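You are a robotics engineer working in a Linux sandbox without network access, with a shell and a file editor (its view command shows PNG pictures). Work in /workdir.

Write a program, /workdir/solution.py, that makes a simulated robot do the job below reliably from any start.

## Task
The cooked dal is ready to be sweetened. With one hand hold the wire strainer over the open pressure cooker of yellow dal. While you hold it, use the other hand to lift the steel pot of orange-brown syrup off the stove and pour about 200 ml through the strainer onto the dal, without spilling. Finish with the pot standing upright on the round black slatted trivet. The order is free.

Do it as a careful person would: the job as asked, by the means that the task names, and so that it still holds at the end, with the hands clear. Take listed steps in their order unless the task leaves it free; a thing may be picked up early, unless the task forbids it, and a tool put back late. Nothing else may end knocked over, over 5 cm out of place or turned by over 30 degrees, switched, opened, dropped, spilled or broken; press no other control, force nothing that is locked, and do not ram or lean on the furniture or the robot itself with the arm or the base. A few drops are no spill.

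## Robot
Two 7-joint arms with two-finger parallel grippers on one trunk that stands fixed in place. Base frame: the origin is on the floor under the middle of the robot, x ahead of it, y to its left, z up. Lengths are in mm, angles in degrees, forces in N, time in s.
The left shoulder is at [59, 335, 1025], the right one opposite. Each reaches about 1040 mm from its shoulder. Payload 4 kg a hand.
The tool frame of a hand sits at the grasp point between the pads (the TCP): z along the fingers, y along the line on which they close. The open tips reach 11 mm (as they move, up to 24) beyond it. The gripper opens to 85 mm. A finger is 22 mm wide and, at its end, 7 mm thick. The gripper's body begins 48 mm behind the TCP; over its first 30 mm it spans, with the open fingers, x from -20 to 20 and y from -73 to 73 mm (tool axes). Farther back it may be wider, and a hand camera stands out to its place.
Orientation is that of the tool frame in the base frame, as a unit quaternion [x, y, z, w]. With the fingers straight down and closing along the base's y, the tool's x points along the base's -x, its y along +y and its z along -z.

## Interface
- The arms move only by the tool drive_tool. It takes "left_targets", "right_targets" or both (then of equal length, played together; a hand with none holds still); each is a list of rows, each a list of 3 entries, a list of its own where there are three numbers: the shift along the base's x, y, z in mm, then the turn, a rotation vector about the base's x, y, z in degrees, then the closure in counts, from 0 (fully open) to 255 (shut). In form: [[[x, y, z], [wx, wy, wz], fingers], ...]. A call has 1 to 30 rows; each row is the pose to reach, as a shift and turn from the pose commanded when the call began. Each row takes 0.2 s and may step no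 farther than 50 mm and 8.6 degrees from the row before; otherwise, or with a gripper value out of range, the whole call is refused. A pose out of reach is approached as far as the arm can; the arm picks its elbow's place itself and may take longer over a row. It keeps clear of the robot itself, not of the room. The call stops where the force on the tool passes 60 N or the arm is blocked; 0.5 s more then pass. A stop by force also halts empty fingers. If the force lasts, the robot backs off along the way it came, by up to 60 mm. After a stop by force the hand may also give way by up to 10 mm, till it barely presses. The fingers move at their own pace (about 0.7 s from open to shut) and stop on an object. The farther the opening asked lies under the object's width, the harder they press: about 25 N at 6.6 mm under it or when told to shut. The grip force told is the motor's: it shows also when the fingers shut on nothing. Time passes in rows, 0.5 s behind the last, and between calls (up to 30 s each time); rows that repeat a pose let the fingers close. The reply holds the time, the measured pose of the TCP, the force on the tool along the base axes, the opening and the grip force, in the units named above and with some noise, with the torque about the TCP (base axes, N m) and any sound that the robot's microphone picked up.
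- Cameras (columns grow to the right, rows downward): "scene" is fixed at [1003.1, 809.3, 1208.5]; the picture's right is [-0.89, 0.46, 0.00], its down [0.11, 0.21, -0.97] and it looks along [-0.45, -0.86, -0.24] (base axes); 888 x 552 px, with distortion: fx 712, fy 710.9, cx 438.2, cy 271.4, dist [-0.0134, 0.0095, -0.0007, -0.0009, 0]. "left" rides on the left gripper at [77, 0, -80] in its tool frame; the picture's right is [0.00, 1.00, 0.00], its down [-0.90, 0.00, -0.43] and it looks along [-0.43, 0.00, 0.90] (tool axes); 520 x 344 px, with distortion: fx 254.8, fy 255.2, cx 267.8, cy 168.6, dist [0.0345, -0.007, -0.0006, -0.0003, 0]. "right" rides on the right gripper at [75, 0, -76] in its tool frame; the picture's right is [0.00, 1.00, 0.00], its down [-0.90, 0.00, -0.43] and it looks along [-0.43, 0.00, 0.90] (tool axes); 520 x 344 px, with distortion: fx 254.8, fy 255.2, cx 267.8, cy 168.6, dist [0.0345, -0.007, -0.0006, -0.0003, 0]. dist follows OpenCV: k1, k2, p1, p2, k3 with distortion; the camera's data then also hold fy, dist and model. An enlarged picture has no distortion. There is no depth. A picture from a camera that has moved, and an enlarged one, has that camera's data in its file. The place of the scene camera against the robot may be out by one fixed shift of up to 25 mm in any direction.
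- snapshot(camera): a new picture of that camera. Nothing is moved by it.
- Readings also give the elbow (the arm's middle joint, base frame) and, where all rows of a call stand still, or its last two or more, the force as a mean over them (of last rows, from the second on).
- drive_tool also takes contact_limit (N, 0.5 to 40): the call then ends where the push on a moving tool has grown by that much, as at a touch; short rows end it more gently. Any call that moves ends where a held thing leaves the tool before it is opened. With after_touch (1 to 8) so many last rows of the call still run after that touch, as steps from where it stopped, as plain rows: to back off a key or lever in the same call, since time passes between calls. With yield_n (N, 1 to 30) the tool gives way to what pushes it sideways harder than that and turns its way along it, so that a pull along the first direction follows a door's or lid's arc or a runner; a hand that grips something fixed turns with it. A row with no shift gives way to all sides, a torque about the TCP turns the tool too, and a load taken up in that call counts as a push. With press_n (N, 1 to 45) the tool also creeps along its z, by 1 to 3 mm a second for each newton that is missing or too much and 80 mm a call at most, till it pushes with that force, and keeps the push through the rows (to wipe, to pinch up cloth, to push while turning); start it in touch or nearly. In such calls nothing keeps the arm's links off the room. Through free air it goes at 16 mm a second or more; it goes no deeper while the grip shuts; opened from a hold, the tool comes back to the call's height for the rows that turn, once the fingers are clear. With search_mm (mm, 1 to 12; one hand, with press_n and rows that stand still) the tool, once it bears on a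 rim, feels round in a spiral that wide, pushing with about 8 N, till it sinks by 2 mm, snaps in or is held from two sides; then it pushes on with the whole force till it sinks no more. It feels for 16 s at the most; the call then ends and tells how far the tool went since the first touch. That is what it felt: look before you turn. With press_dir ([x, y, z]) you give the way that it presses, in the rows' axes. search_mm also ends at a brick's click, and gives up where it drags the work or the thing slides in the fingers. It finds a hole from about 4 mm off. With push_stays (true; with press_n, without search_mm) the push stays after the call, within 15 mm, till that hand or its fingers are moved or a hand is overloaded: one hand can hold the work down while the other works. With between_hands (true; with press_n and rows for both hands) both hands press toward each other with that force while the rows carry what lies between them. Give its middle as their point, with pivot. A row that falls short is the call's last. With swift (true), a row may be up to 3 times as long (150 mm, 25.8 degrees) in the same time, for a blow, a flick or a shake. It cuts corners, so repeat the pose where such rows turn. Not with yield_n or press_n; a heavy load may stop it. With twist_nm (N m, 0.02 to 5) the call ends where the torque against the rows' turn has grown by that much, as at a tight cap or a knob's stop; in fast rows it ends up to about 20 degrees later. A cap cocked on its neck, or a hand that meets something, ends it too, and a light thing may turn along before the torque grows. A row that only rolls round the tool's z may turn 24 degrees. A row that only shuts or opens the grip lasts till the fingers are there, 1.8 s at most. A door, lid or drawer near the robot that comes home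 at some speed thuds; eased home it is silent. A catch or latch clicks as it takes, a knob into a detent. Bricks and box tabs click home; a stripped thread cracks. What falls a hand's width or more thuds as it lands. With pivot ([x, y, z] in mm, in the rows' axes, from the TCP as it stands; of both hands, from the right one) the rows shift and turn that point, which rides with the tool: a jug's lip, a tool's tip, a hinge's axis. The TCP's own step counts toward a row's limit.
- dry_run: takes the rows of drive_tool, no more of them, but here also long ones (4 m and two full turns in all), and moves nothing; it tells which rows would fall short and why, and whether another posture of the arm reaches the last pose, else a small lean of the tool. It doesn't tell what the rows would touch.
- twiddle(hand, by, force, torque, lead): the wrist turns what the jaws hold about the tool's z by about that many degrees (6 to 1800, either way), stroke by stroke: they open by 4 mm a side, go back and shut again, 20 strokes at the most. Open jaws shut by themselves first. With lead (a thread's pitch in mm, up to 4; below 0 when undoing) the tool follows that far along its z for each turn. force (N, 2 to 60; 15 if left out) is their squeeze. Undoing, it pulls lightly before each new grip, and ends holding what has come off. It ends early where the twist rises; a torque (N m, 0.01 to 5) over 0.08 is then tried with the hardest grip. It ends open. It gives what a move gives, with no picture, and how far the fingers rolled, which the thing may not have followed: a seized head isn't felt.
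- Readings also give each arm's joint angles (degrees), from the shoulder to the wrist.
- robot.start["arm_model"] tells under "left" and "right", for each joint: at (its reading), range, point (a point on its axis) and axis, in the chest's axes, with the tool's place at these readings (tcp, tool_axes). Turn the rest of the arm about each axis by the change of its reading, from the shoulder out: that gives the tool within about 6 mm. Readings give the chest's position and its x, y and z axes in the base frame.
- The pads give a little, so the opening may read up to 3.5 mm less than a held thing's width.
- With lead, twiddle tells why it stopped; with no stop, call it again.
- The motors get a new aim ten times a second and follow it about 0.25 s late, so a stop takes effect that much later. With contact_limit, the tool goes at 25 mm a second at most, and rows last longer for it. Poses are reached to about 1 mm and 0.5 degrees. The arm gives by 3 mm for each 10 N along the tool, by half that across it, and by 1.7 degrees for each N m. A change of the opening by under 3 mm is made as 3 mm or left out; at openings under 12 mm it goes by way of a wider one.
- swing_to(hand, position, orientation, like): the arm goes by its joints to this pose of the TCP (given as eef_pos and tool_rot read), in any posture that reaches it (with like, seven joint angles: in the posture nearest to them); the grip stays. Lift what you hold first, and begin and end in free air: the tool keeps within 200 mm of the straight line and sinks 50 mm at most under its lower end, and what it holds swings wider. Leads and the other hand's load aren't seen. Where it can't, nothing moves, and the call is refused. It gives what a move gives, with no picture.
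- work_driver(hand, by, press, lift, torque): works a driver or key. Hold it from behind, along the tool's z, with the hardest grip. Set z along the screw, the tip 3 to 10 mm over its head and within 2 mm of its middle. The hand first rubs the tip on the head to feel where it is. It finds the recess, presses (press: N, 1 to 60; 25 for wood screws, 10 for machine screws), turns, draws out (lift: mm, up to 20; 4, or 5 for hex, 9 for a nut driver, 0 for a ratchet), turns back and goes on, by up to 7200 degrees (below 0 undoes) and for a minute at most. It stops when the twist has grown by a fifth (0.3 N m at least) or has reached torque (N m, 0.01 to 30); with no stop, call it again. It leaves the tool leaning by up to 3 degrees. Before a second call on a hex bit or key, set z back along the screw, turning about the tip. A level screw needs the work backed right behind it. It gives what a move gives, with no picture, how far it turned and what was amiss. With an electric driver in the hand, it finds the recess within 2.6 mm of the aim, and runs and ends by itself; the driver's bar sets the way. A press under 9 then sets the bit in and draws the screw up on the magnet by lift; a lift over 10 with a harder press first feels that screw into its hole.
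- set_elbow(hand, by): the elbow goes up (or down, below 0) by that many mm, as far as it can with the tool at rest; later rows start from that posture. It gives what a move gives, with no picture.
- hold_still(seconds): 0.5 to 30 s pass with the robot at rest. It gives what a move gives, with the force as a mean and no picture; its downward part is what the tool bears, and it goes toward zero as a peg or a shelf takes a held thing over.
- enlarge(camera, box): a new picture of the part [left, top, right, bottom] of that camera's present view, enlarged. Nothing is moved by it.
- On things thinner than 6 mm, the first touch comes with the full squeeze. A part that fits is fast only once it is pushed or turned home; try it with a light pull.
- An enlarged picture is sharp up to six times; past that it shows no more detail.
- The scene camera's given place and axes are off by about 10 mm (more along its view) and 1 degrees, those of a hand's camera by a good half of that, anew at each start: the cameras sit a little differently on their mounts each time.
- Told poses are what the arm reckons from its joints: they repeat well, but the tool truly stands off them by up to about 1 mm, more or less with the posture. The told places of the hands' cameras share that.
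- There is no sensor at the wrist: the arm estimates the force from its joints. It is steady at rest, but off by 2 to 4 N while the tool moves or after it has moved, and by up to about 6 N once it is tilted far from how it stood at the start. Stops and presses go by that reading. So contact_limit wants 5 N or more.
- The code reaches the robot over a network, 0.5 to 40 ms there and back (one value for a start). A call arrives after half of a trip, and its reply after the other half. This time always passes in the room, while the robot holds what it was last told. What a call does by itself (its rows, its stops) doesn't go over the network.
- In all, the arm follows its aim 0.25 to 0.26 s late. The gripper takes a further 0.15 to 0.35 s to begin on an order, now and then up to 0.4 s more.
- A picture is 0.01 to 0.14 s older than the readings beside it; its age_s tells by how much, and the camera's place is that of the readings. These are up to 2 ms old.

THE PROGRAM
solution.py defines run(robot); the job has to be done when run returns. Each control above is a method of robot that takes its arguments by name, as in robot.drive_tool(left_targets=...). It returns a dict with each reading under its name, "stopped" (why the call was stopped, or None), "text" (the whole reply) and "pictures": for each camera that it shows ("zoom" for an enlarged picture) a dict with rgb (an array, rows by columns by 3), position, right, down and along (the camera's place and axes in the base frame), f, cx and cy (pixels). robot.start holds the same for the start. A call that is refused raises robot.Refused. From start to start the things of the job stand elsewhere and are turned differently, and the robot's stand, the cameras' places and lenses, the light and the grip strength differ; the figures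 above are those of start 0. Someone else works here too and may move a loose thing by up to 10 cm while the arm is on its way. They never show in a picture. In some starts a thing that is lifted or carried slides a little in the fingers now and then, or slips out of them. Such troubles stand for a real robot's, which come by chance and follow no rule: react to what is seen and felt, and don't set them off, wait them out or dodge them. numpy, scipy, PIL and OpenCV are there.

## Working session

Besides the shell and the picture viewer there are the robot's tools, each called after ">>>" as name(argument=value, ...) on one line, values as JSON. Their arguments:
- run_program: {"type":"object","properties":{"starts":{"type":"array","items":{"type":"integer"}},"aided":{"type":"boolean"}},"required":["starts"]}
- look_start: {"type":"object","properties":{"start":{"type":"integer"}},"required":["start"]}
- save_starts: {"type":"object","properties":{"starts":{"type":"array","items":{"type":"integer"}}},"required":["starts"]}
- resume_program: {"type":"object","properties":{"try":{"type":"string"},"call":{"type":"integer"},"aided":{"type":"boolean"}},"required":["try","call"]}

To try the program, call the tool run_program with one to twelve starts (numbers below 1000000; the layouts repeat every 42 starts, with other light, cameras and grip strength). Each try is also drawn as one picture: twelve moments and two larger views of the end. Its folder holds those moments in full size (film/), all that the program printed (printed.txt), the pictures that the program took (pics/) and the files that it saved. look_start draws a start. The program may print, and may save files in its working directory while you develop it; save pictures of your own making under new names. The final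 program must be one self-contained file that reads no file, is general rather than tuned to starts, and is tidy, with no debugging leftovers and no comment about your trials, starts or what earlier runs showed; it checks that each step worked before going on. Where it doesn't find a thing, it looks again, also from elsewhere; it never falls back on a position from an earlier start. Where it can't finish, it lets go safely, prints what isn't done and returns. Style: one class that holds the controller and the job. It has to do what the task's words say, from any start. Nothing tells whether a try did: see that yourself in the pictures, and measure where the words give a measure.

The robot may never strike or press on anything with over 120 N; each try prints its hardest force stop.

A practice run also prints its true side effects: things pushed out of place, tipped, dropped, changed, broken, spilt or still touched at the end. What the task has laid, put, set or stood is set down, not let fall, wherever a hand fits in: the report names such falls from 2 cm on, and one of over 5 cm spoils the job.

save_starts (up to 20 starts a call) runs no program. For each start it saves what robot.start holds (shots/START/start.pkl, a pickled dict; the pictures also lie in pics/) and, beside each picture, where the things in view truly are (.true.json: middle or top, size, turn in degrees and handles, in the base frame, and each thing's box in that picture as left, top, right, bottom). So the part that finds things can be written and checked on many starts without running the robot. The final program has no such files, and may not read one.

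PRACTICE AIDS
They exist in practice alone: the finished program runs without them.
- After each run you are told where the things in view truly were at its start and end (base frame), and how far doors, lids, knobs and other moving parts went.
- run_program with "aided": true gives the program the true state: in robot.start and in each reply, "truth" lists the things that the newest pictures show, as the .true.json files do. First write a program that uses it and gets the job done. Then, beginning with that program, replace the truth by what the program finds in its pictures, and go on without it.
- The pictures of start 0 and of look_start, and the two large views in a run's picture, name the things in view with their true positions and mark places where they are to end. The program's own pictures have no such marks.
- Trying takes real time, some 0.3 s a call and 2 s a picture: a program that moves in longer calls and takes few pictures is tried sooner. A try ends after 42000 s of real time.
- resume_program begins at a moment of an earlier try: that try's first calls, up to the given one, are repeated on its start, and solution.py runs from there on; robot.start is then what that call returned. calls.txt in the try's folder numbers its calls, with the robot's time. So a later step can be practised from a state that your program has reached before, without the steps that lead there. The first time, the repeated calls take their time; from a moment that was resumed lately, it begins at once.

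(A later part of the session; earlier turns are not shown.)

```bash
cd /workdir; wc dev/core.py; sed -n 1,420p dev/core.py
```

```text
  904  5217 44145 dev/core.py
"""Strains about 200 ml of syrup from the pot onto the dal and leaves the pot on the trivet.

The left hand holds the strainer and the right hand the pot. Things are found by fitting their
outlines to the pictures of the hand cameras, whose mounts are calibrated on the way. The amount
is set by how far the pot is tilted and is checked by the syrup's level in the pot.
Lengths are in mm and angles in degrees; poses are 4 x 4 matrices in the base frame.
"""
from itertools import product
from types import SimpleNamespace

import cv2
import numpy as np
from numpy.linalg import inv, norm
from scipy.ndimage import gaussian_filter1d, map_coordinates, maximum_filter
from scipy.optimize import brentq
from scipy.spatial.transform import Rotation

WANTED_ML = 200.0
ATTEMPTS = 4
USUAL_WORKTOP = 800.0

POT_RADIUS, POT_HEIGHT, POT_BORE, POT_FLOOR = 90.0, 74.0, 70.7, -72.5
POT_WEIR = (72.0, -3.0)  # radius and height of the edge that the syrup has to pass
COOKER_RADIUS, COOKER_HEIGHT = 124.0, 116.0
STRAINER_RADIUS, STRAINER_HEIGHT = 56.7, 49.0
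TRIVET_RADIUS, TRIVET_HEIGHT = 76.5, 15.0
STOVE_BOX = np.array([[-150.0, -700.0, -300.0], [300.0, 116.0, -115.0]])  # from the rim of the pot on it

# Shift and turn of one row, and the number of rows over which a move gathers and loses speed.
BRISK, CARRY, GENTLE, CREEP = (46.0, 8.0, 2), (26.0, 4.0, 4), (10.0, 2.0, 2), (2.5, 0.6, 1)
POURING = (5.0, 0.25, 1)
OPEN, AJAR, SHUT = 0, 90, 255

# Spheres (x, y, z, radius) that cover a hand in its tool frame.
HAND = np.array([
    [0, 0, 0, 20], [0, 30, -50, 30], [0, -30, -50, 30], [0, 0, -90, 42], [0, 0, -135, 44], [0, 0, -180, 48],
    [0, 0, -240, 48], [0, 0, -310, 55], [80, 0, -88, 32], [-45, 0, -110, 26], [55, 22, -178, 32], [55, -22, -178, 32]],
    dtype=float)
UP = np.array([0.0, 0.0, 1.0])


# Geometry

def unit(v):
    return v / norm(v, axis=-1, keepdims=True)


def toward(azimuth):
    a = np.radians(azimuth)
    return np.array([np.cos(a), np.sin(a), 0.0])


def bearing(v):
    return np.degrees(np.arctan2(v[1], v[0]))


def wrap(angle):
    return (angle + 180.0) % 360.0 - 180.0


def angle_between(a, b):
    return np.degrees(np.arctan2(norm(np.cross(a, b)), np.dot(a, b)))


def rigid(position, rotation):
    pose = np.eye(4)
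    pose[:3, :3], pose[:3, 3] = rotation, position
    return pose


def frame(position=(0, 0, 0), yaw=0.0, pitch=0.0, roll=0.0):
    """A pose whose x axis heads along yaw and dips by pitch."""
    return rigid(position, Rotation.from_euler("ZYX", [yaw, pitch, roll], degrees=True).as_matrix())


def rotation(vector):
    return Rotation.from_rotvec(vector, degrees=True).as_matrix()


def turn_between(a, b):
    """The rotation vector, in base axes, that takes pose a to pose b."""
    return Rotation.from_matrix(b[:3, :3] @ a[:3, :3].T).as_rotvec(degrees=True)


def swing(a, b):
    """The shortest rotation that takes direction a to direction b."""
    axis = np.cross(a, b)
    return rotation(axis / max(norm(axis), 1e-9) * angle_between(a, b))


def nudge(step):
    return rigid(step[:3], rotation(step[3:]))


def shifted(pose, by):
    return rigid(pose[:3, 3] + by, pose[:3, :3])


def backed(pose, by):
    return shifted(pose, -by * pose[:3, 2])


def apply(pose, points):
    return np.asarray(points, float) @ pose[:3, :3].T + pose[:3, 3]


def distance(a, b):
    return norm(a[:3, 3] - b[:3, 3])


def tilt_of(pose):
    return angle_between(pose[:3, 2], UP)


def without_roll(pose):
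    return frame(pose[:3, 3], bearing(pose[:3, 0]), angle_between(pose[:3, 0], UP) - 90)


def camera_bearing(tool):
    """The side on which the hand's camera would be if the fingers were swung to point down."""
    return bearing(swing(tool[:3, 2], -UP) @ tool[:3, 0])


def box_gap(points, low, high):
    return norm(np.maximum(np.maximum(low - points, points - high), 0), axis=1)


def drum_gap(points, top, radius):
    beside = np.maximum(norm(points[:, :2] - top[:2], axis=1) - radius, 0)
    return np.hypot(beside, np.maximum(points[:, 2] - top[2], 0))


def spheres_gap(a, b):
    return np.min(norm(a[:, None, :3] - b[None, :, :3], axis=2) - a[:, None, 3] - b[None, :, 3])


def placed(pose, spheres):
    return np.column_stack([apply(pose, spheres[:, :3]), spheres[:, 3]])


def paced(path, pace):
    """One pose a row along a closely spaced path, starting and ending softly."""
    shift, turn, ramp = pace
    steps = [max(distance(a, b) / shift, norm(turn_between(a, b)) / turn, 1e-6) for a, b in zip(path, path[1:])]
    done = np.r_[0, np.cumsum(steps)]
    count = int(np.ceil(done[-1])) + ramp - 1
    speeds = np.minimum(np.minimum(np.arange(1, count + 1), np.arange(count, 0, -1)), ramp)
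    rows = []
    for index in np.interp(np.cumsum(speeds) / speeds.sum() * done[-1], done, np.arange(len(path))):
        i = min(int(index), len(path) - 2)
        a, b, part = path[i], path[i + 1], index - i
        rows.append(rigid(a[:3, 3] + part * (b - a)[:3, 3], rotation(part * turn_between(a, b)) @ a[:3, :3]))
    return rows


# Grips and pouring

def pot_grip(steep, lean, depth=42.5):
    """The tool in the pot's frame, whose x axis points from the grip to the pouring lip.

    The fingers clamp flange and wall slantwise, which wedges the pot against drooping;
    their lean along the rim brings the wrist nearer to the robot.
    """
    slant = frame(pitch=steep)
    inward, across, along = slant[:3, 0], slant[:3, 2], np.array([0.0, -1.0, 0.0])
    cos, sin = np.cos(np.radians(lean)), np.sin(np.radians(lean))
    z, x = cos * inward + sin * along, cos * along - sin * inward
    width = 18.5 * across[0] - 4.0 * across[2] + 1.5
    tip = np.array([-POT_RADIUS, 0.0, -1.0]) + depth * inward + 7.0 * along
    return rigid(tip - 24.0 * z + 11.0 * x + across * width / 2, np.column_stack([x, np.cross(z, x), z]))


def strainer_grip(lean):
    """The tool in the strainer's frame: on the plate at the handle's root, the camera over the handle."""
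    return backed(frame((78.0, 0, 0), pitch=lean, roll=180.0), 6.0)


def pouring_pose(ring, heading, tilt):
    """The pot with its lip just short of the ring's middle and its base just above the ring."""
    a = np.radians(tilt)
    lip = ring - 15.0 * toward(heading) + (16.0 + POT_HEIGHT * np.cos(a) - 22.0 * np.sin(a)) * UP
    return frame(lip, heading, tilt) @ frame((-POT_RADIUS, 0, 0))


def volume_at_level(level):
    return np.pi * POT_BORE ** 2 * (level - POT_FLOOR) / 1000


def volume_at_tilt(tilt):
    """What the pot can hold (ml) when it is tilted."""
    x = np.linspace(-POT_BORE, POT_BORE, 201)
    depth = np.maximum(POT_WEIR[1] - POT_FLOOR + (x - POT_WEIR[0]) * np.tan(np.radians(tilt)), 0)
    return np.sum(2 * np.sqrt(np.maximum(POT_BORE ** 2 - x ** 2, 0)) * depth) * (x[1] - x[0]) / 1000


def tilt_for_volume(volume):
    return brentq(lambda tilt: volume_at_tilt(tilt) - np.clip(volume, 40, volume_at_tilt(1)), 0, 85)


# Outlines: rows of an edge point and the direction from its bright to its dark side

def arc(radius, start=0.0, end=360.0, height=0.0, outward=1.0, spacing=5.0):
    count = max(2, int(np.radians(end - start) * radius / spacing))
    out = np.array([toward(start + (end - start) * (i + 0.5) / count) for i in range(count)])
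    return np.hstack([radius * out + height * UP, outward * out])


def bar(start, end, half_width, height=0.0, spacing=5.0):
    start, end = np.array([*start, height]), np.array([*end, height])
    count = max(2, int(norm(end - start) / spacing))
    middle = start + np.outer((np.arange(count) + 0.5) / count, end - start)
    side = np.tile(np.cross(UP, unit(end - start)), (count, 1))
    return np.vstack([np.hstack([middle + half_width * s, s]) for s in (side, -side)])


def wires(*corners):
    """A bent wire and its mirror image."""
    return np.vstack([bar((a[0], s * a[1]), (b[0], s * b[1]), 1.75, -1.0)
                      for a, b in zip(corners, corners[1:]) for s in (1, -1)])


def slat(offset):
    half = np.sqrt(TRIVET_RADIUS ** 2 - offset ** 2) - 16
    return bar((-half, offset), (half, offset), 4.0, spacing=9.0)


# A thing's frame lies in the middle of its round top, with x along its handle or slats.
HANDLE = wires((103, 5.7), (131, 13.5), (185, 14.7), (194, 5))
THINGS = {
    "pot": SimpleNamespace(
        height=220.0, hue=(15, 40), turns=0, rim=arc(POT_RADIUS + 0.7, height=-0.5, spacing=3.0),
        detail=arc(73.2, height=-5.0, outward=-1.0)),
    "cooker": SimpleNamespace(
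        height=COOKER_HEIGHT, hue=(40, 70), turns=360, rim=arc(102.8, height=-2.0, outward=-1.0),
        detail=np.vstack([arc(122.3, a - 10, a + 10) for a in range(30, 360, 60)]
                         + [arc(115.0, a - 13, a + 13, -1.0) for a in range(60, 360, 60)]
                         + [arc(124.0, -7, 7, -5.0, spacing=2.0), bar((150, 0), (255, 0), 14.0, -14.0)])),
    "strainer": SimpleNamespace(
        height=STRAINER_HEIGHT, hue=None, turns=360, rim=arc(STRAINER_RADIUS, 10, 350, -0.5),
        detail=np.vstack([bar((60, 0), (87, 0), 6.5), HANDLE, wires((-60, 11.5), (-77, 9.7))])),
    "trivet": SimpleNamespace(
        height=TRIVET_HEIGHT, hue=None, turns=180, rim=arc(TRIVET_RADIUS + 0.4),
        detail=np.vstack([slat(18.5 * k) for k in range(-3, 4)])),
}
BODIES = {
    "pot": np.array([[0, 0, -37, 80]] + [[*70 * toward(a)[:2], -8, 22] for a in range(0, 360, 30)], dtype=float),
    "strainer": np.array([[0, 0, -10, 58], [-65, 0, 0, 16], [130, 0, 0, 18], [180, 0, 0, 18]], dtype=float),
}


def outline_of(name):
    thing = THINGS[name]
    return np.vstack([thing.rim, thing.detail]) if thing.turns else thing.rim


# Pictures

def make_view(picture, tool):
    """A picture with what the fits need; steel stands out best from food and worktop in blue."""
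    rgb = np.asarray(picture["rgb"])
    grey = rgb[..., 2].astype(np.float32)
    return SimpleNamespace(
        tool=tool, rgb=rgb, grey=grey, slope=np.gradient(cv2.GaussianBlur(grey, (0, 0), 1.0))[::-1],
        focal=np.array([picture["f"], picture.get("fy", picture["f"])]),
        centre=np.array([picture["cx"], picture["cy"]]), dist=np.array(picture.get("dist", np.zeros(5))))


def project(view, camera, points):
    """Pixel positions of points; those far off the camera's axis land outside the picture."""
    local = (points - camera[:3, 3]) @ camera[:3, :3]
    flat = np.clip(local[..., :2] / np.maximum(local[..., 2:], 1.0), -1.5, 1.5)
    x, y = flat[..., 0], flat[..., 1]
    k1, k2, p1, p2, k3 = view.dist
    r2 = x * x + y * y
    gain = 1 + r2 * (k1 + r2 * (k2 + r2 * k3))
    x, y = x * gain + 2 * p1 * x * y + p2 * (r2 + 2 * x * x), y * gain + p1 * (r2 + 2 * y * y) + 2 * p2 * x * y
    return np.stack([x, y], axis=-1) * view.focal + view.centre


def in_picture(view, pixels):
    return ((pixels >= 3) & (pixels < np.array(view.grey.shape[::-1]) - 4)).all(axis=-1)


def sample(image, pixels):
    return map_coordinates(image, [pixels[..., 1], pixels[..., 0]], order=1, mode="nearest")


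def projected_edges(view, camera, pose, outline):
    """Where an outline lies in a picture, its bright-to-dark directions there, and the pixels per mm."""
    points, normals = apply(pose, outline[:, :3]), outline[:, 3:] @ pose[:3, :3].T
    pixels = project(view, camera, points)
    along = project(view, camera, points + np.cross(pose[:3, 2], normals)) - pixels
    across = np.column_stack([along[:, 1], -along[:, 0]]) + 1e-9
    side = np.sum(across * (project(view, camera, points + normals) - pixels), axis=1)
    zoom = view.focal[0] / np.median(norm(points - camera[:3, 3], axis=1))
    return pixels, unit(across) * np.where(side < 0, -1, 1)[:, None], zoom


def snap_to_edges(view, camera, pose, outline, reach):
    """Finds the strongest edge within reach of each point of an outline."""
    pixels, normals, zoom = projected_edges(view, camera, pose, outline)
    reach = max(2.0, reach * zoom)
    steps = np.arange(-reach, reach + 0.1, 0.2)
    profile = sample(view.grey, pixels[:, None] + steps[:, None] * normals[:, None])
    slope = -gaussian_filter1d(profile, 4.0, order=1, mode="nearest") / 0.2
    peaks = np.where(slope == maximum_filter(slope, (1, 5)), slope, 0)
    best = np.argmax(peaks * (1 - 0.3 * (steps / reach) ** 2), axis=1)
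    strength = peaks[np.arange(len(best)), best]
    shown = in_picture(view, pixels)
    good = shown & (strength > 2.5) & (np.abs(steps[best]) < reach - 0.5)
    return SimpleNamespace(good=good, shown=shown.sum(), at=(pixels + steps[best, None] * normals)[good], zoom=zoom,
                           normals=normals[good], weights=strength[good] / (strength[good] + 8.0))


def fit(views, mount, pose, outline, spread, mount_spread=(), reaches=(6, 3, 2)):
    """Moves a thing's pose, and the camera's mount if it has a spread, till the outline lies on edges.

    A spread tells by how much each of three shifts and three turns may be off.
    Returns the pose, the mount and the least share of the outline that any view shows on an edge.
    """
    spreads = np.r_[spread, mount_spread]

    def moved(terms):
        step = terms * spreads
        return pose @ nudge(step[:6]), mount @ nudge(step[6:]) if len(mount_spread) else mount

    def misses(terms):
        thing, on_tool = moved(terms)
        points = apply(thing, outline[:, :3])
        return [np.sum((project(view, view.tool @ on_tool, points[e.good]) - e.at) * e.normals, axis=1) / e.zoom
                for view, e in zip(views, edges)]

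    terms = np.zeros(len(spreads))
    for reach in reaches:
        thing, on_tool = moved(terms)
        edges = [snap_to_edges(view, view.tool @ on_tool, thing, outline, reach) for view in views]
        weights = np.concatenate([e.weights for e in edges]) * 20 / len(outline)
        for _ in range(4):
            miss = np.concatenate(misses(terms))
            slopes = np.array([(np.concatenate(misses(terms + 1e-3 * d)) - miss) / 1e-3 for d in np.eye(len(terms))])
            trusted = slopes * weights / (1 + (miss / (0.3 * reach)) ** 2)
            terms -= np.linalg.solve(trusted @ slopes.T + np.eye(len(terms)), trusted @ miss + terms)
    share = min(np.sum(np.abs(m) < 1.5) / max(e.shown, len(outline) / 4) for m, e in zip(misses(terms), edges))
    return (*moved(terms), share)


def round_things(view, camera, rim, around, half):
    """Likely middles of level rims within half of a place and near its height, best first."""
    cell, sizes = 2.5, np.arange(0.84, 1.17, 0.02)
    ticks = np.arange(-half - 130, half + 130.1, cell)
    grid = around + np.stack(np.meshgrid(ticks, ticks, [0.0], indexing="ij"), axis=-1)[:, :, 0]
    pixels = project(view, camera, grid)
    blur = max(0.5, 0.4 * cell * view.focal[0] / norm(around - camera[:3, 3]))
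    top_view = cv2.GaussianBlur(sample(cv2.GaussianBlur(view.grey, (0, 0), blur), pixels), (0, 0), 0.8)
    slope = -np.stack(np.gradient(top_view)) * in_picture(view, pixels)
    field = (slope / (norm(slope, axis=0) + 4.0)).astype(np.float32)
    scores = []
    for size in sizes:
        cells = np.rint(rim[:, :2] * size / cell).astype(int)
        edge = np.abs(cells).max()
        kernel = np.zeros((2 * edge + 1, 2 * edge + 1, 2), np.float32)
        np.add.at(kernel, tuple((cells + edge).T), rim[:, 3:5] / len(rim))
        scores.append(sum(cv2.filter2D(field[k], -1, kernel[..., k], borderType=cv2.BORDER_CONSTANT) for k in (0, 1)))
    best = np.max(scores, axis=0) * (np.abs(grid - around).max(axis=-1) <= half)
    size = sizes[np.argmax(scores, axis=0)]
    peaks = sorted(map(tuple, np.argwhere((best == maximum_filter(best, 15)) & (best > 0.2))), key=lambda p: -best[p])
    return [camera[:3, 3] + (grid[p] - camera[:3, 3]) / size[p] for p in peaks[:6]]


def agreement(view, camera, pose, outline):
    """How well a picture shows an outline, from -1 to 1; parts out of view count as nothing."""
    pixels, normals, _ = projected_edges(view, camera, pose, outline)
    slope = np.column_stack([sample(s, pixels) for s in view.slope])
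    return np.mean(-np.sum(slope * normals, axis=1) / (norm(slope, axis=1) + 2.0) * in_picture(view, pixels))


def share_of_hue(view, camera, pose, hue):
    """The share of a vessel's mouth that shows a strong colour within the given hues."""
    pixels = project(view, camera, apply(pose, np.vstack([arc(r)[:, :3] for r in (15, 35, 55)])))
    colour = np.column_stack([sample(view.rgb[..., k].astype(np.float32), pixels) for k in range(3)])
    h, s, _ = cv2.cvtColor(colour[None] / 255, cv2.COLOR_RGB2HSV)[0].T
    return np.mean((h > hue[0]) & (h < hue[1]) & (s > 0.3) & in_picture(view, pixels))


def detect(view, mount, name, around, half):
    """The pose of a thing that stands within half of a place, or None."""
    thing, camera, best, best_score = THINGS[name], view.tool @ mount, None, 0.4
    for place in round_things(view, camera, thing.rim, around, half):
        pose = fit([view], mount, frame(place), thing.rim, (10, 10, 20, 0, 0, 0), reaches=(4,))[0]
        if thing.hue and share_of_hue(view, camera, pose, thing.hue) < 0.5:
            continue
        if thing.turns:
            dips = (0.0, 14.0) if name == "strainer" else (0.0,)
            poses = [pose @ frame(yaw=yaw, pitch=dip) for yaw in np.arange(0, thing.turns, 2.0) for dip in dips]
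            pose = max(poses, key=lambda p: agreement(view, camera, p, thing.detail))
            spread = (10, 10, 20, 0, tilt_of(pose), 5)
            pose = fit([view], mount, pose, outline_of(name), spread, reaches=(4, 3, 2))[0]
        score = min(agreement(view, camera, pose, part) for part in (thing.rim, thing.detail))
        if score > best_score:
            best, best_score = pose, score
    return best


def syrup_level(views, mount, pots):
    """The height of the syrup's edge on the pot's far wall, in the pot's frame, or None."""
    levels, steps = np.arange(-12.0, -70.0, -0.2), []
    for view, pot in zip(views, pots):
        camera = view.tool @ mount
        away = bearing(-apply(inv(pot), camera[:3, 3]))
        wall = arc(POT_BORE, away - 85, away + 85, spacing=0.7)[:, :3]
        wall[:, 2] = -(wall @ pot[2, :3]) / pot[2, 2]
        pixels = project(view, camera, apply(pot, wall + levels[:, None, None] * UP))
        shade = sample(np.log(view.rgb[..., :2].astype(np.float32).sum(axis=-1) + 10), pixels)
        slope = -gaussian_filter1d(shade, 3, axis=0, order=1, mode="nearest") / 0.2
        steps.append(np.mean(slope * in_picture(view, pixels), axis=1))
    step = np.mean(steps, axis=0)
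    return levels[np.argmax(step)] if step.max() > 0.012 else None


class Job:
```

```bash
cd /workdir; sed -n 420,904p dev/core.py
```

```text
class Job:
    """Drives the robot through the job. A step that goes wrong raises RuntimeError."""

    HAND_OF = {"strainer": "left", "trivet": "left", "pot": "right", "cooker": "right"}

    def __init__(self, robot):
        self.robot, self.readings = robot, robot.start
        self.closure = {"left": OPEN, "right": OPEN}
        self.arm, self.mount = {}, {}
        for hand in self.closure:
            model, camera = robot.start["arm_model"][hand], robot.start["pictures"][hand]
            joints = np.array(model["point"])
            self.arm[hand] = SimpleNamespace(
                shoulder=joints[1] + robot.start["chest position"], upper=norm(joints[3] - joints[1]),
                fore=norm(joints[5] - joints[3]), hand=norm(model["tcp"] - joints[5]),
                sense=-np.sign(np.dot(model["axis"][6], model["tool_axes"][2])))
            axes = np.column_stack([camera["right"], camera["down"], camera["along"]])
            self.mount[hand] = inv(self.tool(hand)) @ rigid(camera["position"], axes)
        self.worktop = USUAL_WORKTOP
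        self.place = {}  # where each thing was last seen standing
        self.held = {}  # the pose in its tool's frame of each thing in a hand
        self.strainer_home = self.burner = self.full_ml = self.plan = None
        self.poured_ml = 0.0

    # The arms

    def tool(self, hand):
        return rigid(self.readings[f"{hand}_eef_pos"], Rotation.from_quat(self.readings[f"{hand}_tool_rot"]).as_matrix())

    def outreach(self, hand, tool):
        """The way from the shoulder to the wrist."""
        return backed(tool, self.arm[hand].hand)[:3, 3] - self.arm[hand].shoulder

    def elbow(self, hand, tool):
        arm, out = self.arm[hand], self.outreach(hand, tool)
        along = np.clip((arm.upper ** 2 - arm.fore ** 2 + out @ out) / (2 * norm(out)), -arm.upper, arm.upper)
        upward = unit(np.cross(np.cross(out, UP), out))
        return arm.shoulder + along * unit(out) + np.sqrt(arm.upper ** 2 - along ** 2) * upward

    def twist(self, hand, tool):
        return wrap(camera_bearing(tool) - bearing(self.outreach(hand, tool)))

    def ease(self, hand, tool):
        """How far a pose is from the arm's limits and from a straight wrist, roughly in mm."""
        out = self.outreach(hand, tool)
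        bend = angle_between(self.arm[hand].shoulder + out - self.elbow(hand, tool), tool[:3, 2])
        return min(715 - norm(out), norm(out[:2]) - 230, 3 * (bend - 12), 3 * (112 - bend),
                   3 * (165 - abs(self.twist(hand, tool))))

    def within_reach(self, hand, tool, near=300.0, far=690.0):
        """The pose shifted level, if need be, so that the wrist is neither too near nor too far."""
        out = self.outreach(hand, tool)
        flat = out * (1, 1, 0)
        wanted = np.clip(norm(flat), near, np.sqrt(max(far ** 2 - out[2] ** 2, near ** 2)))
        return shifted(tool, unit(flat) * wanted - flat)

    def limb(self, hand, tool):
        """Spheres that cover a hand and its forearm."""
        wrist, elbow = self.arm[hand].shoulder + self.outreach(hand, tool), self.elbow(hand, tool)
        return np.vstack([placed(tool, HAND), *([*(wrist + t * (elbow - wrist)), 55] for t in (0.25, 0.5, 0.75, 1))])

    def room_gap(self, spheres):
        """The least gap between spheres and the cooker, the stove or the worktop."""
        points, cooker = spheres[:, :3], self.place["cooker"]
        gaps = [points[:, 2] - self.worktop, box_gap(points, *(self.burner + STOVE_BOX)),
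                drum_gap(points, cooker[:3, 3], COOKER_RADIUS),
                box_gap(apply(inv(cooker), points), (-152, -28, -50), (278, 28, -8))]
        return np.min(np.min(gaps, axis=0) - spheres[:, 3])

    def path_to(self, hand, goal):
        """Closely spaced poses to the goal; the hand turns the way round that its last joint allows."""
        start = self.tool(hand)
        ends = [self.outreach(hand, pose) for pose in (start, goal)]
        yaw = wrap(camera_bearing(goal) - camera_bearing(start))
        twist = self.arm[hand].sense * self.readings[f"{hand}_joint angles"][6]
        twist += yaw - wrap(bearing(ends[1]) - bearing(ends[0]))
        if abs(twist) > 190:
            yaw -= 360 * np.sign(twist)
        rest = turn_between(start, frame(yaw=-yaw) @ goal)
        near, far = min(280, *(norm(out[:2]) for out in ends)), max(690, *(norm(out) for out in ends))
        return [self.within_reach(hand, rigid(start[:3, 3] + t * (goal - start)[:3, 3],
                                              rotation(t * yaw * UP) @ rotation(t * rest) @ start[:3, :3]), near, far)
                for t in np.linspace(0, 1, 41)]

    def drive(self, hand, poses, touch=None):
        """Plays poses, one a row. Tells whether it was ended by the touch (N) that was asked for."""
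        base = self.tool(hand)
        limit = {"contact_limit": touch} if touch else {}
        for first in range(0, len(poses), 30):
            rows = [[(pose - base)[:3, 3].tolist(), turn_between(base, pose).tolist(), self.closure[hand]]
                    for pose in poses[first:first + 30]]
            self.readings = self.robot.drive_tool(**{f"{hand}_targets": rows}, **limit)
            self.check_loads()
            if self.readings["stopped"]:
                if touch:
                    return True
                raise RuntimeError(f"the {hand} arm was {self.readings['stopped']}")
            base = poses[first + len(rows) - 1]
        return False

    def move(self, hand, goal, pace=BRISK):
        for _ in range(3):
            self.drive(hand, paced(self.path_to(hand, goal), pace))
            if distance(self.tool(hand), goal) < 5 and norm(turn_between(self.tool(hand), goal)) < 2:
                return
        raise RuntimeError(f"the {hand} arm cannot get to {np.round(goal[:3, 3])}")

    def feel_toward(self, hand, goal, pace, force):
        """Moves till the goal or a touch; returns what is left of the way."""
        self.drive(hand, paced(self.path_to(hand, goal), pace), touch=force)
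        return distance(self.tool(hand), goal)

    def set_fingers(self, hand, *closures):
        self.closure[hand] = closures[-1]
        rows = [[[0, 0, 0], [0, 0, 0], closure] for closure in closures]
        self.readings = self.robot.drive_tool(**{f"{hand}_targets": rows})

    def wait(self, seconds):
        self.readings = self.robot.hold_still(seconds=seconds)
        self.check_loads()

    def has_hold(self, hand):
        return 6.0 < self.readings[f"{hand}_gripper_width"] < 22.0

    def check_loads(self):
        for name in list(self.held):
            if not self.has_hold(self.HAND_OF[name]):
                self.place[name] = self.pose_of(name)
                del self.held[name]
                raise RuntimeError(f"the {name} slipped out of the fingers")

    def rise(self, hand):
        """Takes an empty hand straight up, over everything on the worktop."""
        lift = self.worktop + 290 - self.tool(hand)[2, 3]
        if lift > 5:
            near = min(280, norm(self.outreach(hand, self.tool(hand))[:2]))
            self.move(hand, self.within_reach(hand, shifted(self.tool(hand), lift * UP), near))

    def park(self, hand):
        self.rise(hand)
        shoulder = self.arm[hand].shoulder
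        side = np.sign(shoulder[1])
        twist = np.clip(self.twist(hand, self.tool(hand)), -90, 90)
        place = shoulder * (1, 1, 0) + 400 * toward(15 * side) + (self.worktop + 330) * UP
        self.move(hand, frame(place, 15 * side + twist, roll=180))

    # Looking

    def look(self, hand, at=None, radius=None):
        """A picture from a hand; with a place and a radius, an enlarged one of that part."""
        if at is None:
            return make_view(self.robot.snapshot(camera=hand)["pictures"][hand], self.tool(hand))
        whole = make_view(self.robot.start["pictures"][hand], self.tool(hand))
        camera, size = whole.tool @ self.mount[hand], np.array(whole.grey.shape[::-1])
        pixels = project(whole, camera, at + arc(radius)[:, :3])
        half = size * min(np.max(np.ptp(pixels, axis=0) / size), 1.0) / 2
        middle = np.clip((pixels.min(axis=0) + pixels.max(axis=0)) / 2, half, size - half)
        box = [int(value) for value in (*(middle - half), *(middle + half))]
        return make_view(self.robot.enlarge(camera=hand, box=box)["pictures"]["zoom"], whole.tool)

    def vantage(self, hand, target, side, dip, away, roll, pan=0.0):
        """A tool pose from which the camera has the target in view, above the fingers."""
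        sight = frame(target, bearing(target - self.arm[hand].shoulder) + side, dip, roll) @ frame((-away, 0, 0))
        on_sight = frame(yaw=pan, pitch=10) @ frame(yaw=-90, roll=-90) @ inv(self.mount[hand])
        for _ in range(5):
            tool = sight @ on_sight
            position = sight[:3, 3] + (self.within_reach(hand, tool, near=330.0) - tool)[:3, 3]
            sight = rigid(position, swing(sight[:3, 0], target - position) @ sight[:3, :3])
        return self.within_reach(hand, sight @ on_sight, near=330.0)

    def search(self, hand, *names):
        """Looks over the worktop from one place after another till the things are found."""
        side, missing = np.sign(self.arm[hand].shoulder[1]), set(names)
        lookouts = [(560, 230, 0), (880, 0, 180), (540, 0, 0), (540, 450, 0), (520, -200, 0), (800, 300, 100)]
        if hand == "left":
            lookouts.append(lookouts.pop(1))
        self.rise(hand)
        for x, y, height in lookouts:
            target = np.array([x, side * y, self.worktop + height])
            dip = 50 if height else 80
            self.move(hand, self.vantage(hand, target, 0, dip, 520 - height, 0))
            view = self.look(hand)
            for name in sorted(missing):
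                around = target * (1, 1, 0) + (self.worktop + THINGS[name].height) * UP
                pose = detect(view, self.mount[hand], name, around, 420)
                if pose is not None:
                    self.place[name] = pose
                    missing.remove(name)
            if not missing:
                return
        raise RuntimeError(f"cannot find the {' or the '.join(sorted(missing))}")

    def middle_of(self, name):
        return apply(self.place[name], (58 if name in ("strainer", "cooker") else 0, 0, 0))

    def find(self, hand, name):
        """Takes a close look at a thing where it was last seen, and searches for it if it is gone."""
        self.rise(hand)
        for _ in range(2):
            around = self.middle_of(name)
            around[2] = self.worktop + THINGS[name].height
            self.move(hand, self.vantage(hand, around, 0, 55 if name == "pot" else 80, 370, 0))
            pose = detect(self.look(hand), self.mount[hand], name, around, 220)
            if pose is not None:
                self.place[name] = pose
                return
            self.search(hand, name)
        raise RuntimeError(f"cannot get a good look at the {name}")

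    def stands_still(self, view, hand, name):
        """Whether a thing is where it was last seen; if so, its place is refined."""
        rocking = 5 if tilt_of(self.place[name]) > 5 else 0
        spread = (6, 6, 1, rocking, 0, 2 if THINGS[name].turns else 0)
        pose, _, share = fit([view], self.mount[hand], self.place[name], outline_of(name), spread, reaches=(9, 5, 3, 2))
        if share < 0.5 or distance(pose, self.place[name]) > 9:
            return False
        self.place[name] = without_roll(pose)
        return True

    def calibrate(self, hand, name, sights, radius):
        """Fits a camera's mount and a thing's pose to views from several sides, and returns the views."""
        for _ in range(ATTEMPTS):
            views, poses = [], []
            for sight in sights:
                self.move(hand, self.vantage(hand, self.middle_of(name), *sight))
                views.append(self.look(hand, self.middle_of(name), radius))
                poses.append(detect(views[-1], self.mount[hand], name, self.place[name][:3, 3], 60))
            seen = [(view, pose) for view, pose in zip(views, poses) if pose is not None]
            if len(seen) >= 3:
                views, poses = zip(*seen)
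                spread = (20, 20, 20, 0.3, 0.3 + tilt_of(poses[0]) / 3, 5 if THINGS[name].turns else 0)
                start = rigid(np.mean(poses, axis=0)[:3, 3], poses[0][:3, :3])
                pose, mount, share = fit(views, self.mount[hand], start, outline_of(name), spread,
                                         mount_spread=(4, 4, 10, 0.6, 0.6, 0.6), reaches=(22, 12, 6, 3, 2, 2))
                if share > 0.6:
                    self.place[name], self.mount[hand] = pose, mount
                    return views
            self.find(hand, name)
        raise RuntimeError(f"cannot measure where the {name} is")

    def pose_of(self, name):
        return self.tool(self.HAND_OF[name]) @ self.held[name]

    def tool_for(self, name, pose):
        return pose @ inv(self.held[name])

    def check_seat(self, name):
        """Measures how a thing sits in the fingers now, and returns the picture."""
        hand = self.HAND_OF[name]
        view, outline = self.look(hand), HANDLE if name == "strainer" else outline_of(name)
        spread = (4, 1, 4, 2, 6, 1) if name == "strainer" else (8, 8, 8, 4, 4, 0)
        best = (0.45, None)
        for turn in ((0, 0, 0), (0, 7, 0), (0, -7, 0), (7, 0, 0), (-7, 0, 0), (0, 15, 0), (0, -15, 0)):
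            guess = view.tool @ rigid((0, 0, 0), rotation(turn)) @ self.held[name]
            pose, _, share = fit([view], self.mount[hand], guess, outline, spread, reaches=(10, 6, 3, 2))
            if share > best[0] + 0.05:
                best = (share, pose)
            if share > 0.75:
                break
        if best[1] is None:
            raise RuntimeError(f"cannot see how the {name} sits in the fingers")
        self.held[name] = inv(view.tool) @ best[1]
        return view

    def measure_syrup(self, views):
        mount, rim = self.mount["right"], outline_of("pot")
        pots = [self.pose_of("pot") if "pot" in self.held else
                fit([view], mount, self.place["pot"], rim, (3, 3, 3, 0, 0, 0))[0] for view in views]
        level = syrup_level(views, mount, pots)
        return None if level is None else volume_at_level(level)

    # Planning

    def plan_pour(self):
        """Where to hold the strainer and from which side to pour, with both arms at ease and apart."""
        cooker, options = self.place["cooker"][:3, 3], []
        grip = inv(self.held["pot"]) if "pot" in self.held else self.grip_for_pot()[1]
        steepest = tilt_for_volume(self.full_ml - WANTED_ML) + 3
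        for offset, handle, heading in product((0, 15, 30), range(60, 121, 10), range(70, 131, 10)):
            ring = cooker + offset * toward(bearing(self.arm["left"].shoulder - cooker)) + 27 * UP
            staging = frame((*(ring - (POT_RADIUS + 130) * toward(heading))[:2], self.burner[2] + 28), heading)
            left = self.tool_for("strainer", frame(ring, handle))
            rights = [pot @ grip for pot in (staging, *(pouring_pose(ring, heading, t) for t in (0, steepest)))]
            gap = spheres_gap(self.limb("left", left), self.limb("right", rights[-1]))
            margin = min(self.ease("left", left), gap - 40, *(self.ease("right", right) for right in rights))
            score = min(margin, 25) + 0.1 * margin - 0.2 * offset - 0.05 * abs(heading - handle)
            options.append((score, SimpleNamespace(ring=ring, handle=handle, heading=heading, staging=staging)))
        self.plan = max(options, key=lambda option: option[0])[1]

    def strainer_over_cooker(self, lift=0.0):
        return self.tool_for("strainer", frame(self.plan.ring + lift * UP, self.plan.handle))

    def make_way(self, grip, *tools):
        """Holds the strainer as near over the cooker as the way of the right arm and the pot allows."""
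        stops = [np.vstack([self.limb("right", tool), placed(tool @ inv(grip), BODIES["pot"])]) for tool in tools]
        way = np.vstack([a + t * (b - a) for a, b in zip(stops, stops[1:]) for t in np.linspace(0, 1, 8)])
        for aside in range(0, 601, 20):
            goal = self.within_reach("left", shifted(self.strainer_over_cooker(50), (0, aside, 0)), 240.0, 705.0)
            strainer = placed(goal @ self.held["strainer"], BODIES["strainer"])
            if spheres_gap(self.limb("left", goal), way) > 70 and spheres_gap(strainer, way) > 25:
                break
        self.lift_to("left", goal[2, 3])
        self.move("left", goal, CARRY)

    def lift_to(self, hand, height):
        tool = self.tool(hand)
        if height > tool[2, 3] + 5:
            near = min(240, norm(self.outreach(hand, tool)[:2]))
            self.move(hand, self.within_reach(hand, shifted(tool, (height - tool[2, 3]) * UP), near, 715.0), CARRY)

    def grip_for_pot(self):
        """The firmest grip on the standing pot that the arm can reach and lift."""
        centre = self.place["pot"][:3, 3]
        outward = bearing(centre - self.arm["right"].shoulder)
        for steep, lean in ((64, 35), (63, 35), (62, 35), (62, 38), (61, 38), (60, 40)):
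            grip = pot_grip(steep, lean)
            heading = outward - bearing(-backed(grip, self.arm["right"].hand)[:3, 3])
            tool = frame(centre, heading) @ grip
            if norm(self.outreach("right", tool)) < 708:
                break
        return tool, grip

    def grip_for_strainer(self):
        """The grip with the most lean that keeps the hand clear: lean gives reach and room at the cooker."""
        def margin(lean):
            tool = self.place["strainer"] @ strainer_grip(lean)
            return min(self.room_gap(placed(tool, HAND[1:])), norm(self.outreach("left", tool)[:2]) - 220)

        grip = strainer_grip(max((25, 20, 15, 10, 5, 0), key=lambda lean: min(margin(lean), 20)))
        return self.place["strainer"] @ grip, grip

    def spot_on_trivet(self):
        """The pot's pose on the trivet: its flange clear of the stove, the hand clear of everything."""
        centre = self.place["trivet"][:3, 3] + POT_HEIGHT * UP
        flange = arc(POT_RADIUS, spacing=8.0)[:, :4] * (1, 1, 1, 0)
        spots = [centre + offset * toward(a) for offset in (0, 4, 8, 12, 16, 20) for a in range(0, 360, 30)]
        spot = max(spots, key=lambda s: min(self.room_gap(placed(frame(s), flange)), 8) - 0.1 * norm(s - centre))

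        def margin(heading):
            tool = self.tool_for("pot", frame(spot, heading))
            gap = self.room_gap(placed(tool, HAND))
            return min(gap, self.ease("right", tool), self.ease("right", shifted(tool, 160 * UP)) + 40, 45)

        return frame(spot, max(range(-30, 181, 5), key=lambda h: margin(h) - 0.02 * abs(h - 80)))

    # The steps of the job

    def survey(self):
        self.park("left")
        self.search("right", "cooker", "pot")
        sights = [(-25, 48, 290, 60, -12), (25, 45, 290, 60, 12), (0, 58, 280, -10, 0), (-10, 45, 290, -80, 0)]
        views = self.calibrate("right", "pot", sights, 125)
        self.burner = self.place["pot"][:3, 3]
        self.full_ml = self.measure_syrup(views)
        if self.full_ml is None:
            raise RuntimeError("cannot see how full the pot is")
        self.find("right", "cooker")
        self.park("right")
        self.search("left", "strainer", "trivet")
        sights = [(0, 85, 300, -10, 0), (60, 62, 300, 20, 0), (-60, 62, 300, -20, 0), (0, 80, 320, 100, 0)]
        self.calibrate("left", "strainer", sights, 190)
        self.strainer_home = self.place["strainer"]
        self.worktop = self.place["strainer"][2, 3] - STRAINER_HEIGHT

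    def reach_for(self, name, grip_for, stand_off):
        """Brings the open fingers round a thing, looking again on the way; tells whether they got there."""
        hand = self.HAND_OF[name]
        near = min(230, norm(self.outreach(hand, grip_for()[0])[:2]) - 30)
        ready = self.within_reach(hand, backed(grip_for()[0], stand_off), near, 715.0)
        self.closure[hand] = AJAR
        self.rise(hand)
        self.move(hand, self.within_reach(hand, shifted(ready, max(self.worktop + 240 - ready[2, 3], 0) * UP), near, 715.0))
        self.move(hand, ready, CARRY)
        if not self.stands_still(self.look(hand), hand, name):
            return False
        goal = grip_for()[0]
        self.move(hand, backed(goal, 45), GENTLE)
        arrived = any(self.feel_toward(hand, goal, GENTLE, 9) < 3 for _ in range(2))
        if arrived and self.stands_still(self.look(hand), hand, name):
            return True
        self.move(hand, ready, GENTLE)
        return False

    def take(self, name, grip_for, stand_off):
        hand = self.HAND_OF[name]
        for _ in range(ATTEMPTS):
            if self.reach_for(name, grip_for, stand_off):
                self.set_fingers(hand, 150, 185, SHUT, SHUT)
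                if self.has_hold(hand):
                    self.held[name] = inv(grip_for()[1])
                    return
                self.let_go(hand)
            self.rise(hand)
            self.set_fingers(hand, OPEN)
            self.find(hand, name)
        raise RuntimeError(f"cannot get hold of the {name}")

    def let_go(self, hand):
        self.set_fingers(hand, 185, 150, AJAR, AJAR)
        near = min(230, norm(self.outreach(hand, self.tool(hand))[:2]) - 30)
        self.move(hand, self.within_reach(hand, backed(self.tool(hand), 65), near, 720.0), GENTLE)

    def take_strainer(self):
        self.take("strainer", self.grip_for_strainer, 70)
        self.move("left", shifted(self.tool("left"), 20 * UP), GENTLE)
        self.check_seat("strainer")

    def take_pot(self):
        self.plan_pour()
        tool, grip = self.grip_for_pot()
        self.make_way(grip, backed(tool, 65), tool, self.plan.staging @ grip)
        self.take("pot", self.grip_for_pot, 65)
        inward = toward(bearing(-self.outreach("right", self.tool("right"))))
        self.drive("right", paced([shifted(self.tool("right"), by) for by in (0 * UP, 16 * UP, 30 * UP + 14 * inward)],
                                  (5.0, 1.0, 2)))
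        self.check_seat("pot")

    def line_up(self):
        """Brings the strainer into the cooker's mouth and the pot's lip over the strainer."""
        for _ in range(ATTEMPTS):
            self.plan_pour()
            staging = self.tool_for("pot", self.plan.staging)
            self.make_way(inv(self.held["pot"]), self.tool("right"), staging)
            self.move("right", staging, CARRY)
            self.move("left", self.within_reach("left", self.strainer_over_cooker(50), 230.0, 715.0), CARRY)
            if self.stands_still(self.check_seat("strainer"), "left", "cooker"):
                self.move("left", self.strainer_over_cooker(), GENTLE)
                return
            self.move("left", self.within_reach("left", self.strainer_over_cooker(220)), CARRY)
            pose = detect(self.look("left"), self.mount["left"], "cooker", self.place["cooker"][:3, 3], 200)
            if pose is not None:
                self.place["cooker"] = pose
        raise RuntimeError("cannot get the strainer over the cooker")

    def tilt_pot(self, start, end, pace):
        tilts = np.linspace(start, end, int(abs(end - start) / 2) + 2)[1:]
        path = [self.tool_for("pot", pouring_pose(self.plan.ring, self.plan.heading, tilt)) for tilt in tilts]
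        self.drive("right", paced([self.tool("right")] + path, pace))

    def pour(self):
        self.check_seat("pot")
        self.move("right", self.tool_for("pot", pouring_pose(self.plan.ring, self.plan.heading, 0)), CARRY)
        onset = tilt_for_volume(self.full_ml - self.poured_ml) - 4
        final = tilt_for_volume(self.full_ml - WANTED_ML)
        self.tilt_pot(0, onset, GENTLE)
        self.tilt_pot(onset, final, POURING)
        self.wait(3)
        self.tilt_pot(final, 0, GENTLE)
        self.poured_ml = self.full_ml - self.measure_syrup([self.check_seat("pot")])

    def return_strainer(self):
        """Lets the strainer drip off and sets it down where it was."""
        self.wait(3)
        self.check_seat("strainer")
        home = self.tool_for("strainer", self.strainer_home)
        height = self.place["cooker"][2, 3] + 85
        self.lift_to("left", height)
        self.move("left", self.within_reach("left", shifted(home, (height - home[2, 3]) * UP), 220.0, 715.0), CARRY)
        self.check_seat("strainer")
        home = self.tool_for("strainer", self.strainer_home)
        self.move("left", shifted(home, 12 * UP), GENTLE)
        self.feel_toward("left", home, CREEP, 6)
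        self.place["strainer"] = self.pose_of("strainer")
        del self.held["strainer"]
        self.let_go("left")
        self.rise("left")
        self.set_fingers("left", OPEN)

    def set_pot_down(self):
        self.find("left", "trivet")
        self.park("left")
        self.check_seat("pot")
        spot = self.spot_on_trivet()
        above = shifted(spot, (self.plan.staging[2, 3] - spot[2, 3]) * UP)
        self.move("right", self.within_reach("right", self.tool_for("pot", above), 230.0, 715.0), CARRY)
        self.move("right", self.tool_for("pot", shifted(spot, 100 * UP)), CARRY)
        self.check_seat("pot")
        self.move("right", self.tool_for("pot", shifted(spot, 14 * UP)), GENTLE)
        self.feel_toward("right", self.tool_for("pot", shifted(spot, -8 * UP)), CREEP, 7)
        self.place["pot"] = self.pose_of("pot")
        del self.held["pot"]
        self.let_go("right")
        self.rise("right")
        self.set_fingers("right", OPEN)
        self.park("right")
```

```bash
cd /workdir; cat dev/hooks.py dev/mk.py dev/r3.py dev/r2.py; cat runs/013_start20/calls.txt | tail -20
```

```text
# ---------------- dev hooks (not part of the final program)
import pickle, time, base64, zlib, traceback
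np.set_printoptions(precision=1, suppress=True, linewidth=200)
KEY={'pot':'steel pot','cooker':'pressure cooker','strainer':'wire strainer','trivet':'trivet'}
class Stop(BaseException): pass
class Proxy:
    def __init__(s, robot, start, n=0, limit=3600):
        s.r=robot; s.start=start; s.Refused=robot.Refused; s.n=n; s.t0=time.time(); s.limit=limit; s.truth={}; s.last=None; s.trace=open('trace.txt','w')
        for t in start.get('truth') or []: s.truth[t['name']]=t
    def __getattr__(s,name):
        f=getattr(s.r,name)
        def call(**k):
            if time.time()-s.t0>s.limit: raise Stop('watchdog')
            t=time.time(); r=f(**k); s.n+=1; s.last=r
            for x in r.get('truth') or []: s.truth[x['name']]=x
            h='left' if 'left_targets' in k or k.get('camera')=='left' or k.get('hand')=='left' else 'right'
            st=[x.name for x in traceback.extract_stack()[:-1] if x.name not in('run','<module>')][-5:]
            s.trace.write(f"{s.n} {name[:5]} {h[0]} {'>'.join(st)} n{len(k.get(h+'_targets',[]))} t{r.get('clock',0):.1f} real{time.time()-t:.1f} p{np.array(r.get(h+'_eef_pos',[0]))} q{np.round(r.get(h+'_joint angles',[0])).astype(int)} w{r.get(h+'_gripper_width')} g{r.get(h+'_grasp_force')} F{np.array(r.get(h+'_force',[0]))} {r.get('stopped') or ''}\n"); s.trace.flush()
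            return r
        return call
class Dev(Job):
    def true(s,name):
        t=s.robot.truth.get(KEY[name])
        if not t: return None
        c=np.array(t['centre'])-{'cooker':64,'strainer':58}.get(name,0)*toward(t['yaw']); c[2]=t['foot_top_z'][1]
        return frame(c,t['yaw']),t['tilt']
    def report(s,tag,*names):
        o=f'[{s.robot.n} t{s.readings["clock"]:.0f} r{time.time()-s.robot.t0:.0f}] {tag}'
        for n in names:
            p=s.pose_of(n) if n in s.held else s.place.get(n); t=s.true(n)
            if p is None: continue
            o+=f' | {n[:4]} '+(f'{p[:3,3]} yaw {bearing(p[:3,0]):.0f} tilt {tilt_of(p):.1f}' if t is None else f'err {p[:3,3]-t[0][:3,3]} yaw {wrap(bearing(p[:3,0])-bearing(t[0][:3,0])) if THINGS[n].turns==360 else 0:.0f} tilt {tilt_of(p):.1f}/{t[1]}')
        print(o,flush=True)
    def look(s,hand,*a):
        v=Job.look(s,hand,*a); st=[x.name for x in traceback.extract_stack()[:-1]][-2:]
        pickle.dump(dict(pic=list(s.robot.last['pictures'].values())[0],tool=v.tool,hand=hand,mount=s.mount[hand],truth=list(s.robot.truth.values()),place=s.place,held=s.held,where=st,width=s.readings[hand+'_gripper_width']),open(f'v{s.robot.n:03d}_{hand[0]}_{st[-1]}.pkl','wb'))
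        return v
    def stands_still(s,view,hand,name):
        sh=fit([view], s.mount[hand], s.place[name], outline_of(name), (6,6,1,0,0,2 if THINGS[name].turns else 0), reaches=(9,5,3,2))[2]
        r=Job.stands_still(s,view,hand,name); s.report(f'still {r} share {sh:.2f}',name); return r
    def check_seat(s,name):
        old=s.held[name]; v=Job.check_seat(s,name); d=inv(old)@s.held[name]
        s.report(f'seat moved {d[:3,3]} {turn_between(np.eye(4),d)} w {s.readings[s.HAND_OF[name]+"_gripper_width"]}',name); return v
    def calibrate(s,hand,name,*a):
        m=s.mount[hand]; v=Job.calibrate(s,hand,name,*a); d=inv(m)@s.mount[hand]; s.report(f'cal {d[:3,3]} {turn_between(np.eye(4),d)}',name); return v
    def find(s,hand,name): Job.find(s,hand,name); s.report('find',name)
    def measure_syrup(s,v):
        r=Job.measure_syrup(s,v); print('   syrup',r and round(r)); return r
    def mark(s,tag):
        d={k:v for k,v in s.__dict__.items() if k!='robot'}; d['readings']={k:v for k,v in s.readings.items() if k!='pictures'}
        st=dict(s.robot.start); st['pictures']={k:{**p,'rgb':p['rgb']*0} for k,p in st['pictures'].items()}
        pickle.dump((d,st,s.robot.n),open(f'mark_{tag}.pkl','wb')); s.report('MARK '+tag)
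def make(robot,limit=3600):
    if 'STATE' in globals():
        d,st,n=pickle.loads(zlib.decompress(base64.b64decode(STATE))); j=Dev.__new__(Dev); j.__dict__.update(d); j.robot=Proxy(robot,st,n,limit); return j
    return Dev(Proxy(robot,robot.start,0,limit))
def steps(j,*names):
    try:
        for n in names:
            (getattr(j,n) if isinstance(n,str) else (lambda:n(j)))(); j.mark(n if isinstance(n,str) else n.__name__)
    except (Exception,Stop): print(traceback.format_exc()[-900:]); j.mark('fail')
# usage: mk.py main.py [mark.pkl]
import sys,base64,zlib,pickle
s=open('/workdir/dev/core.py').read()+open('/workdir/dev/hooks.py').read()
if len(sys.argv)>2:
    b=open(sys.argv[2],'rb').read(); s+=f'STATE={base64.b64encode(zlib.compress(b))!r}\n'; print('resume at call',pickle.loads(b)[2])
open('/workdir/solution.py','w').write(s+open(sys.argv[1]).read()); compile(open('/workdir/solution.py').read(),'s','exec')
def pics(j,tag,cams=('right','scene')):
    for c in cams:
        if c=='scene':
            p=j.robot.start['pictures']['scene']; v=make_view(p,np.eye(4)); cam=rigid(p['position'],np.column_stack([p['right'],p['down'],p['along']])); u=project(v,cam,j.plan.ring[None]+[0,0,30])[0]
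            h=170*p['f']/norm(j.plan.ring-cam[:3,3]); r=j.robot.enlarge(camera='scene',box=[int(x) for x in (max(u[0]-1.5*h,0),max(u[1]-h,0),min(u[0]+1.5*h,887),min(u[1]+h,551))])['pictures']['zoom']
        else: r=j.robot.snapshot(camera=c)['pictures'][c]
        pickle.dump(dict(pic=r,tool=j.tool(c if c!='scene' else 'right'),hand=c,mount=j.mount.get(c),held=j.held,place=j.place),open(f'p_{tag}_{c}.pkl','wb'))
    print(tag,'tilt',round(tilt_of(j.pose_of('pot')),2),'F',j.readings['right_force'],j.readings['left_force'],'w',j.readings['right_gripper_width'])
def exp(j):
    j.measure_syrup([j.check_seat('pot')])
    j.move("right", j.tool_for("pot", pouring_pose(j.plan.ring, j.plan.heading, 0)), CARRY); pics(j,'00')
    j.tilt_pot(0,22,GENTLE); pics(j,'22',('right','scene','left')); j.mark('t22')
    j.tilt_pot(22,26,POURING); pics(j,'26'); j.tilt_pot(26,28,POURING); pics(j,'28'); j.tilt_pot(28,31,POURING); pics(j,'31',('right','scene','left')); j.wait(3); pics(j,'31w')
    j.tilt_pot(31,0,GENTLE); j.measure_syrup([j.check_seat('pot')]); j.mark('back1')
    j.tilt_pot(0,29,GENTLE); j.tilt_pot(29,38,POURING); pics(j,'38',('right','scene','left')); j.wait(3); pics(j,'38w')
    j.tilt_pot(38,0,GENTLE); j.measure_syrup([j.check_seat('pot')]); pics(j,'end',('left',))
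def run(robot):
    j=make(robot,2000); print([(t,round(volume_at_tilt(t))) for t in (22,26,28,31,34,38)]); steps(j,exp)
def run(robot):
    j=make(robot,1500); steps(j,'survey','take_strainer','take_pot','line_up'); print(j.plan.ring,j.plan.handle,j.plan.heading)
48 85.7 s drive_tool
49 92.3 s drive_tool
50 95.2 s drive_tool
51 95.2 s snapshot
52 97.0 s drive_tool
53 97.0 s snapshot
54 100.0 s drive_tool
55 100.0 s snapshot
56 100.0 s enlarge
57 103.2 s drive_tool
58 103.2 s snapshot
59 103.2 s enlarge
60 103.2 s snapshot
61 107.2 s drive_tool
62 107.2 s snapshot
63 107.2 s enlarge
64 109.6 s drive_tool
65 109.6 s snapshot
66 109.6 s enlarge
67 112.6 s drive_tool
```

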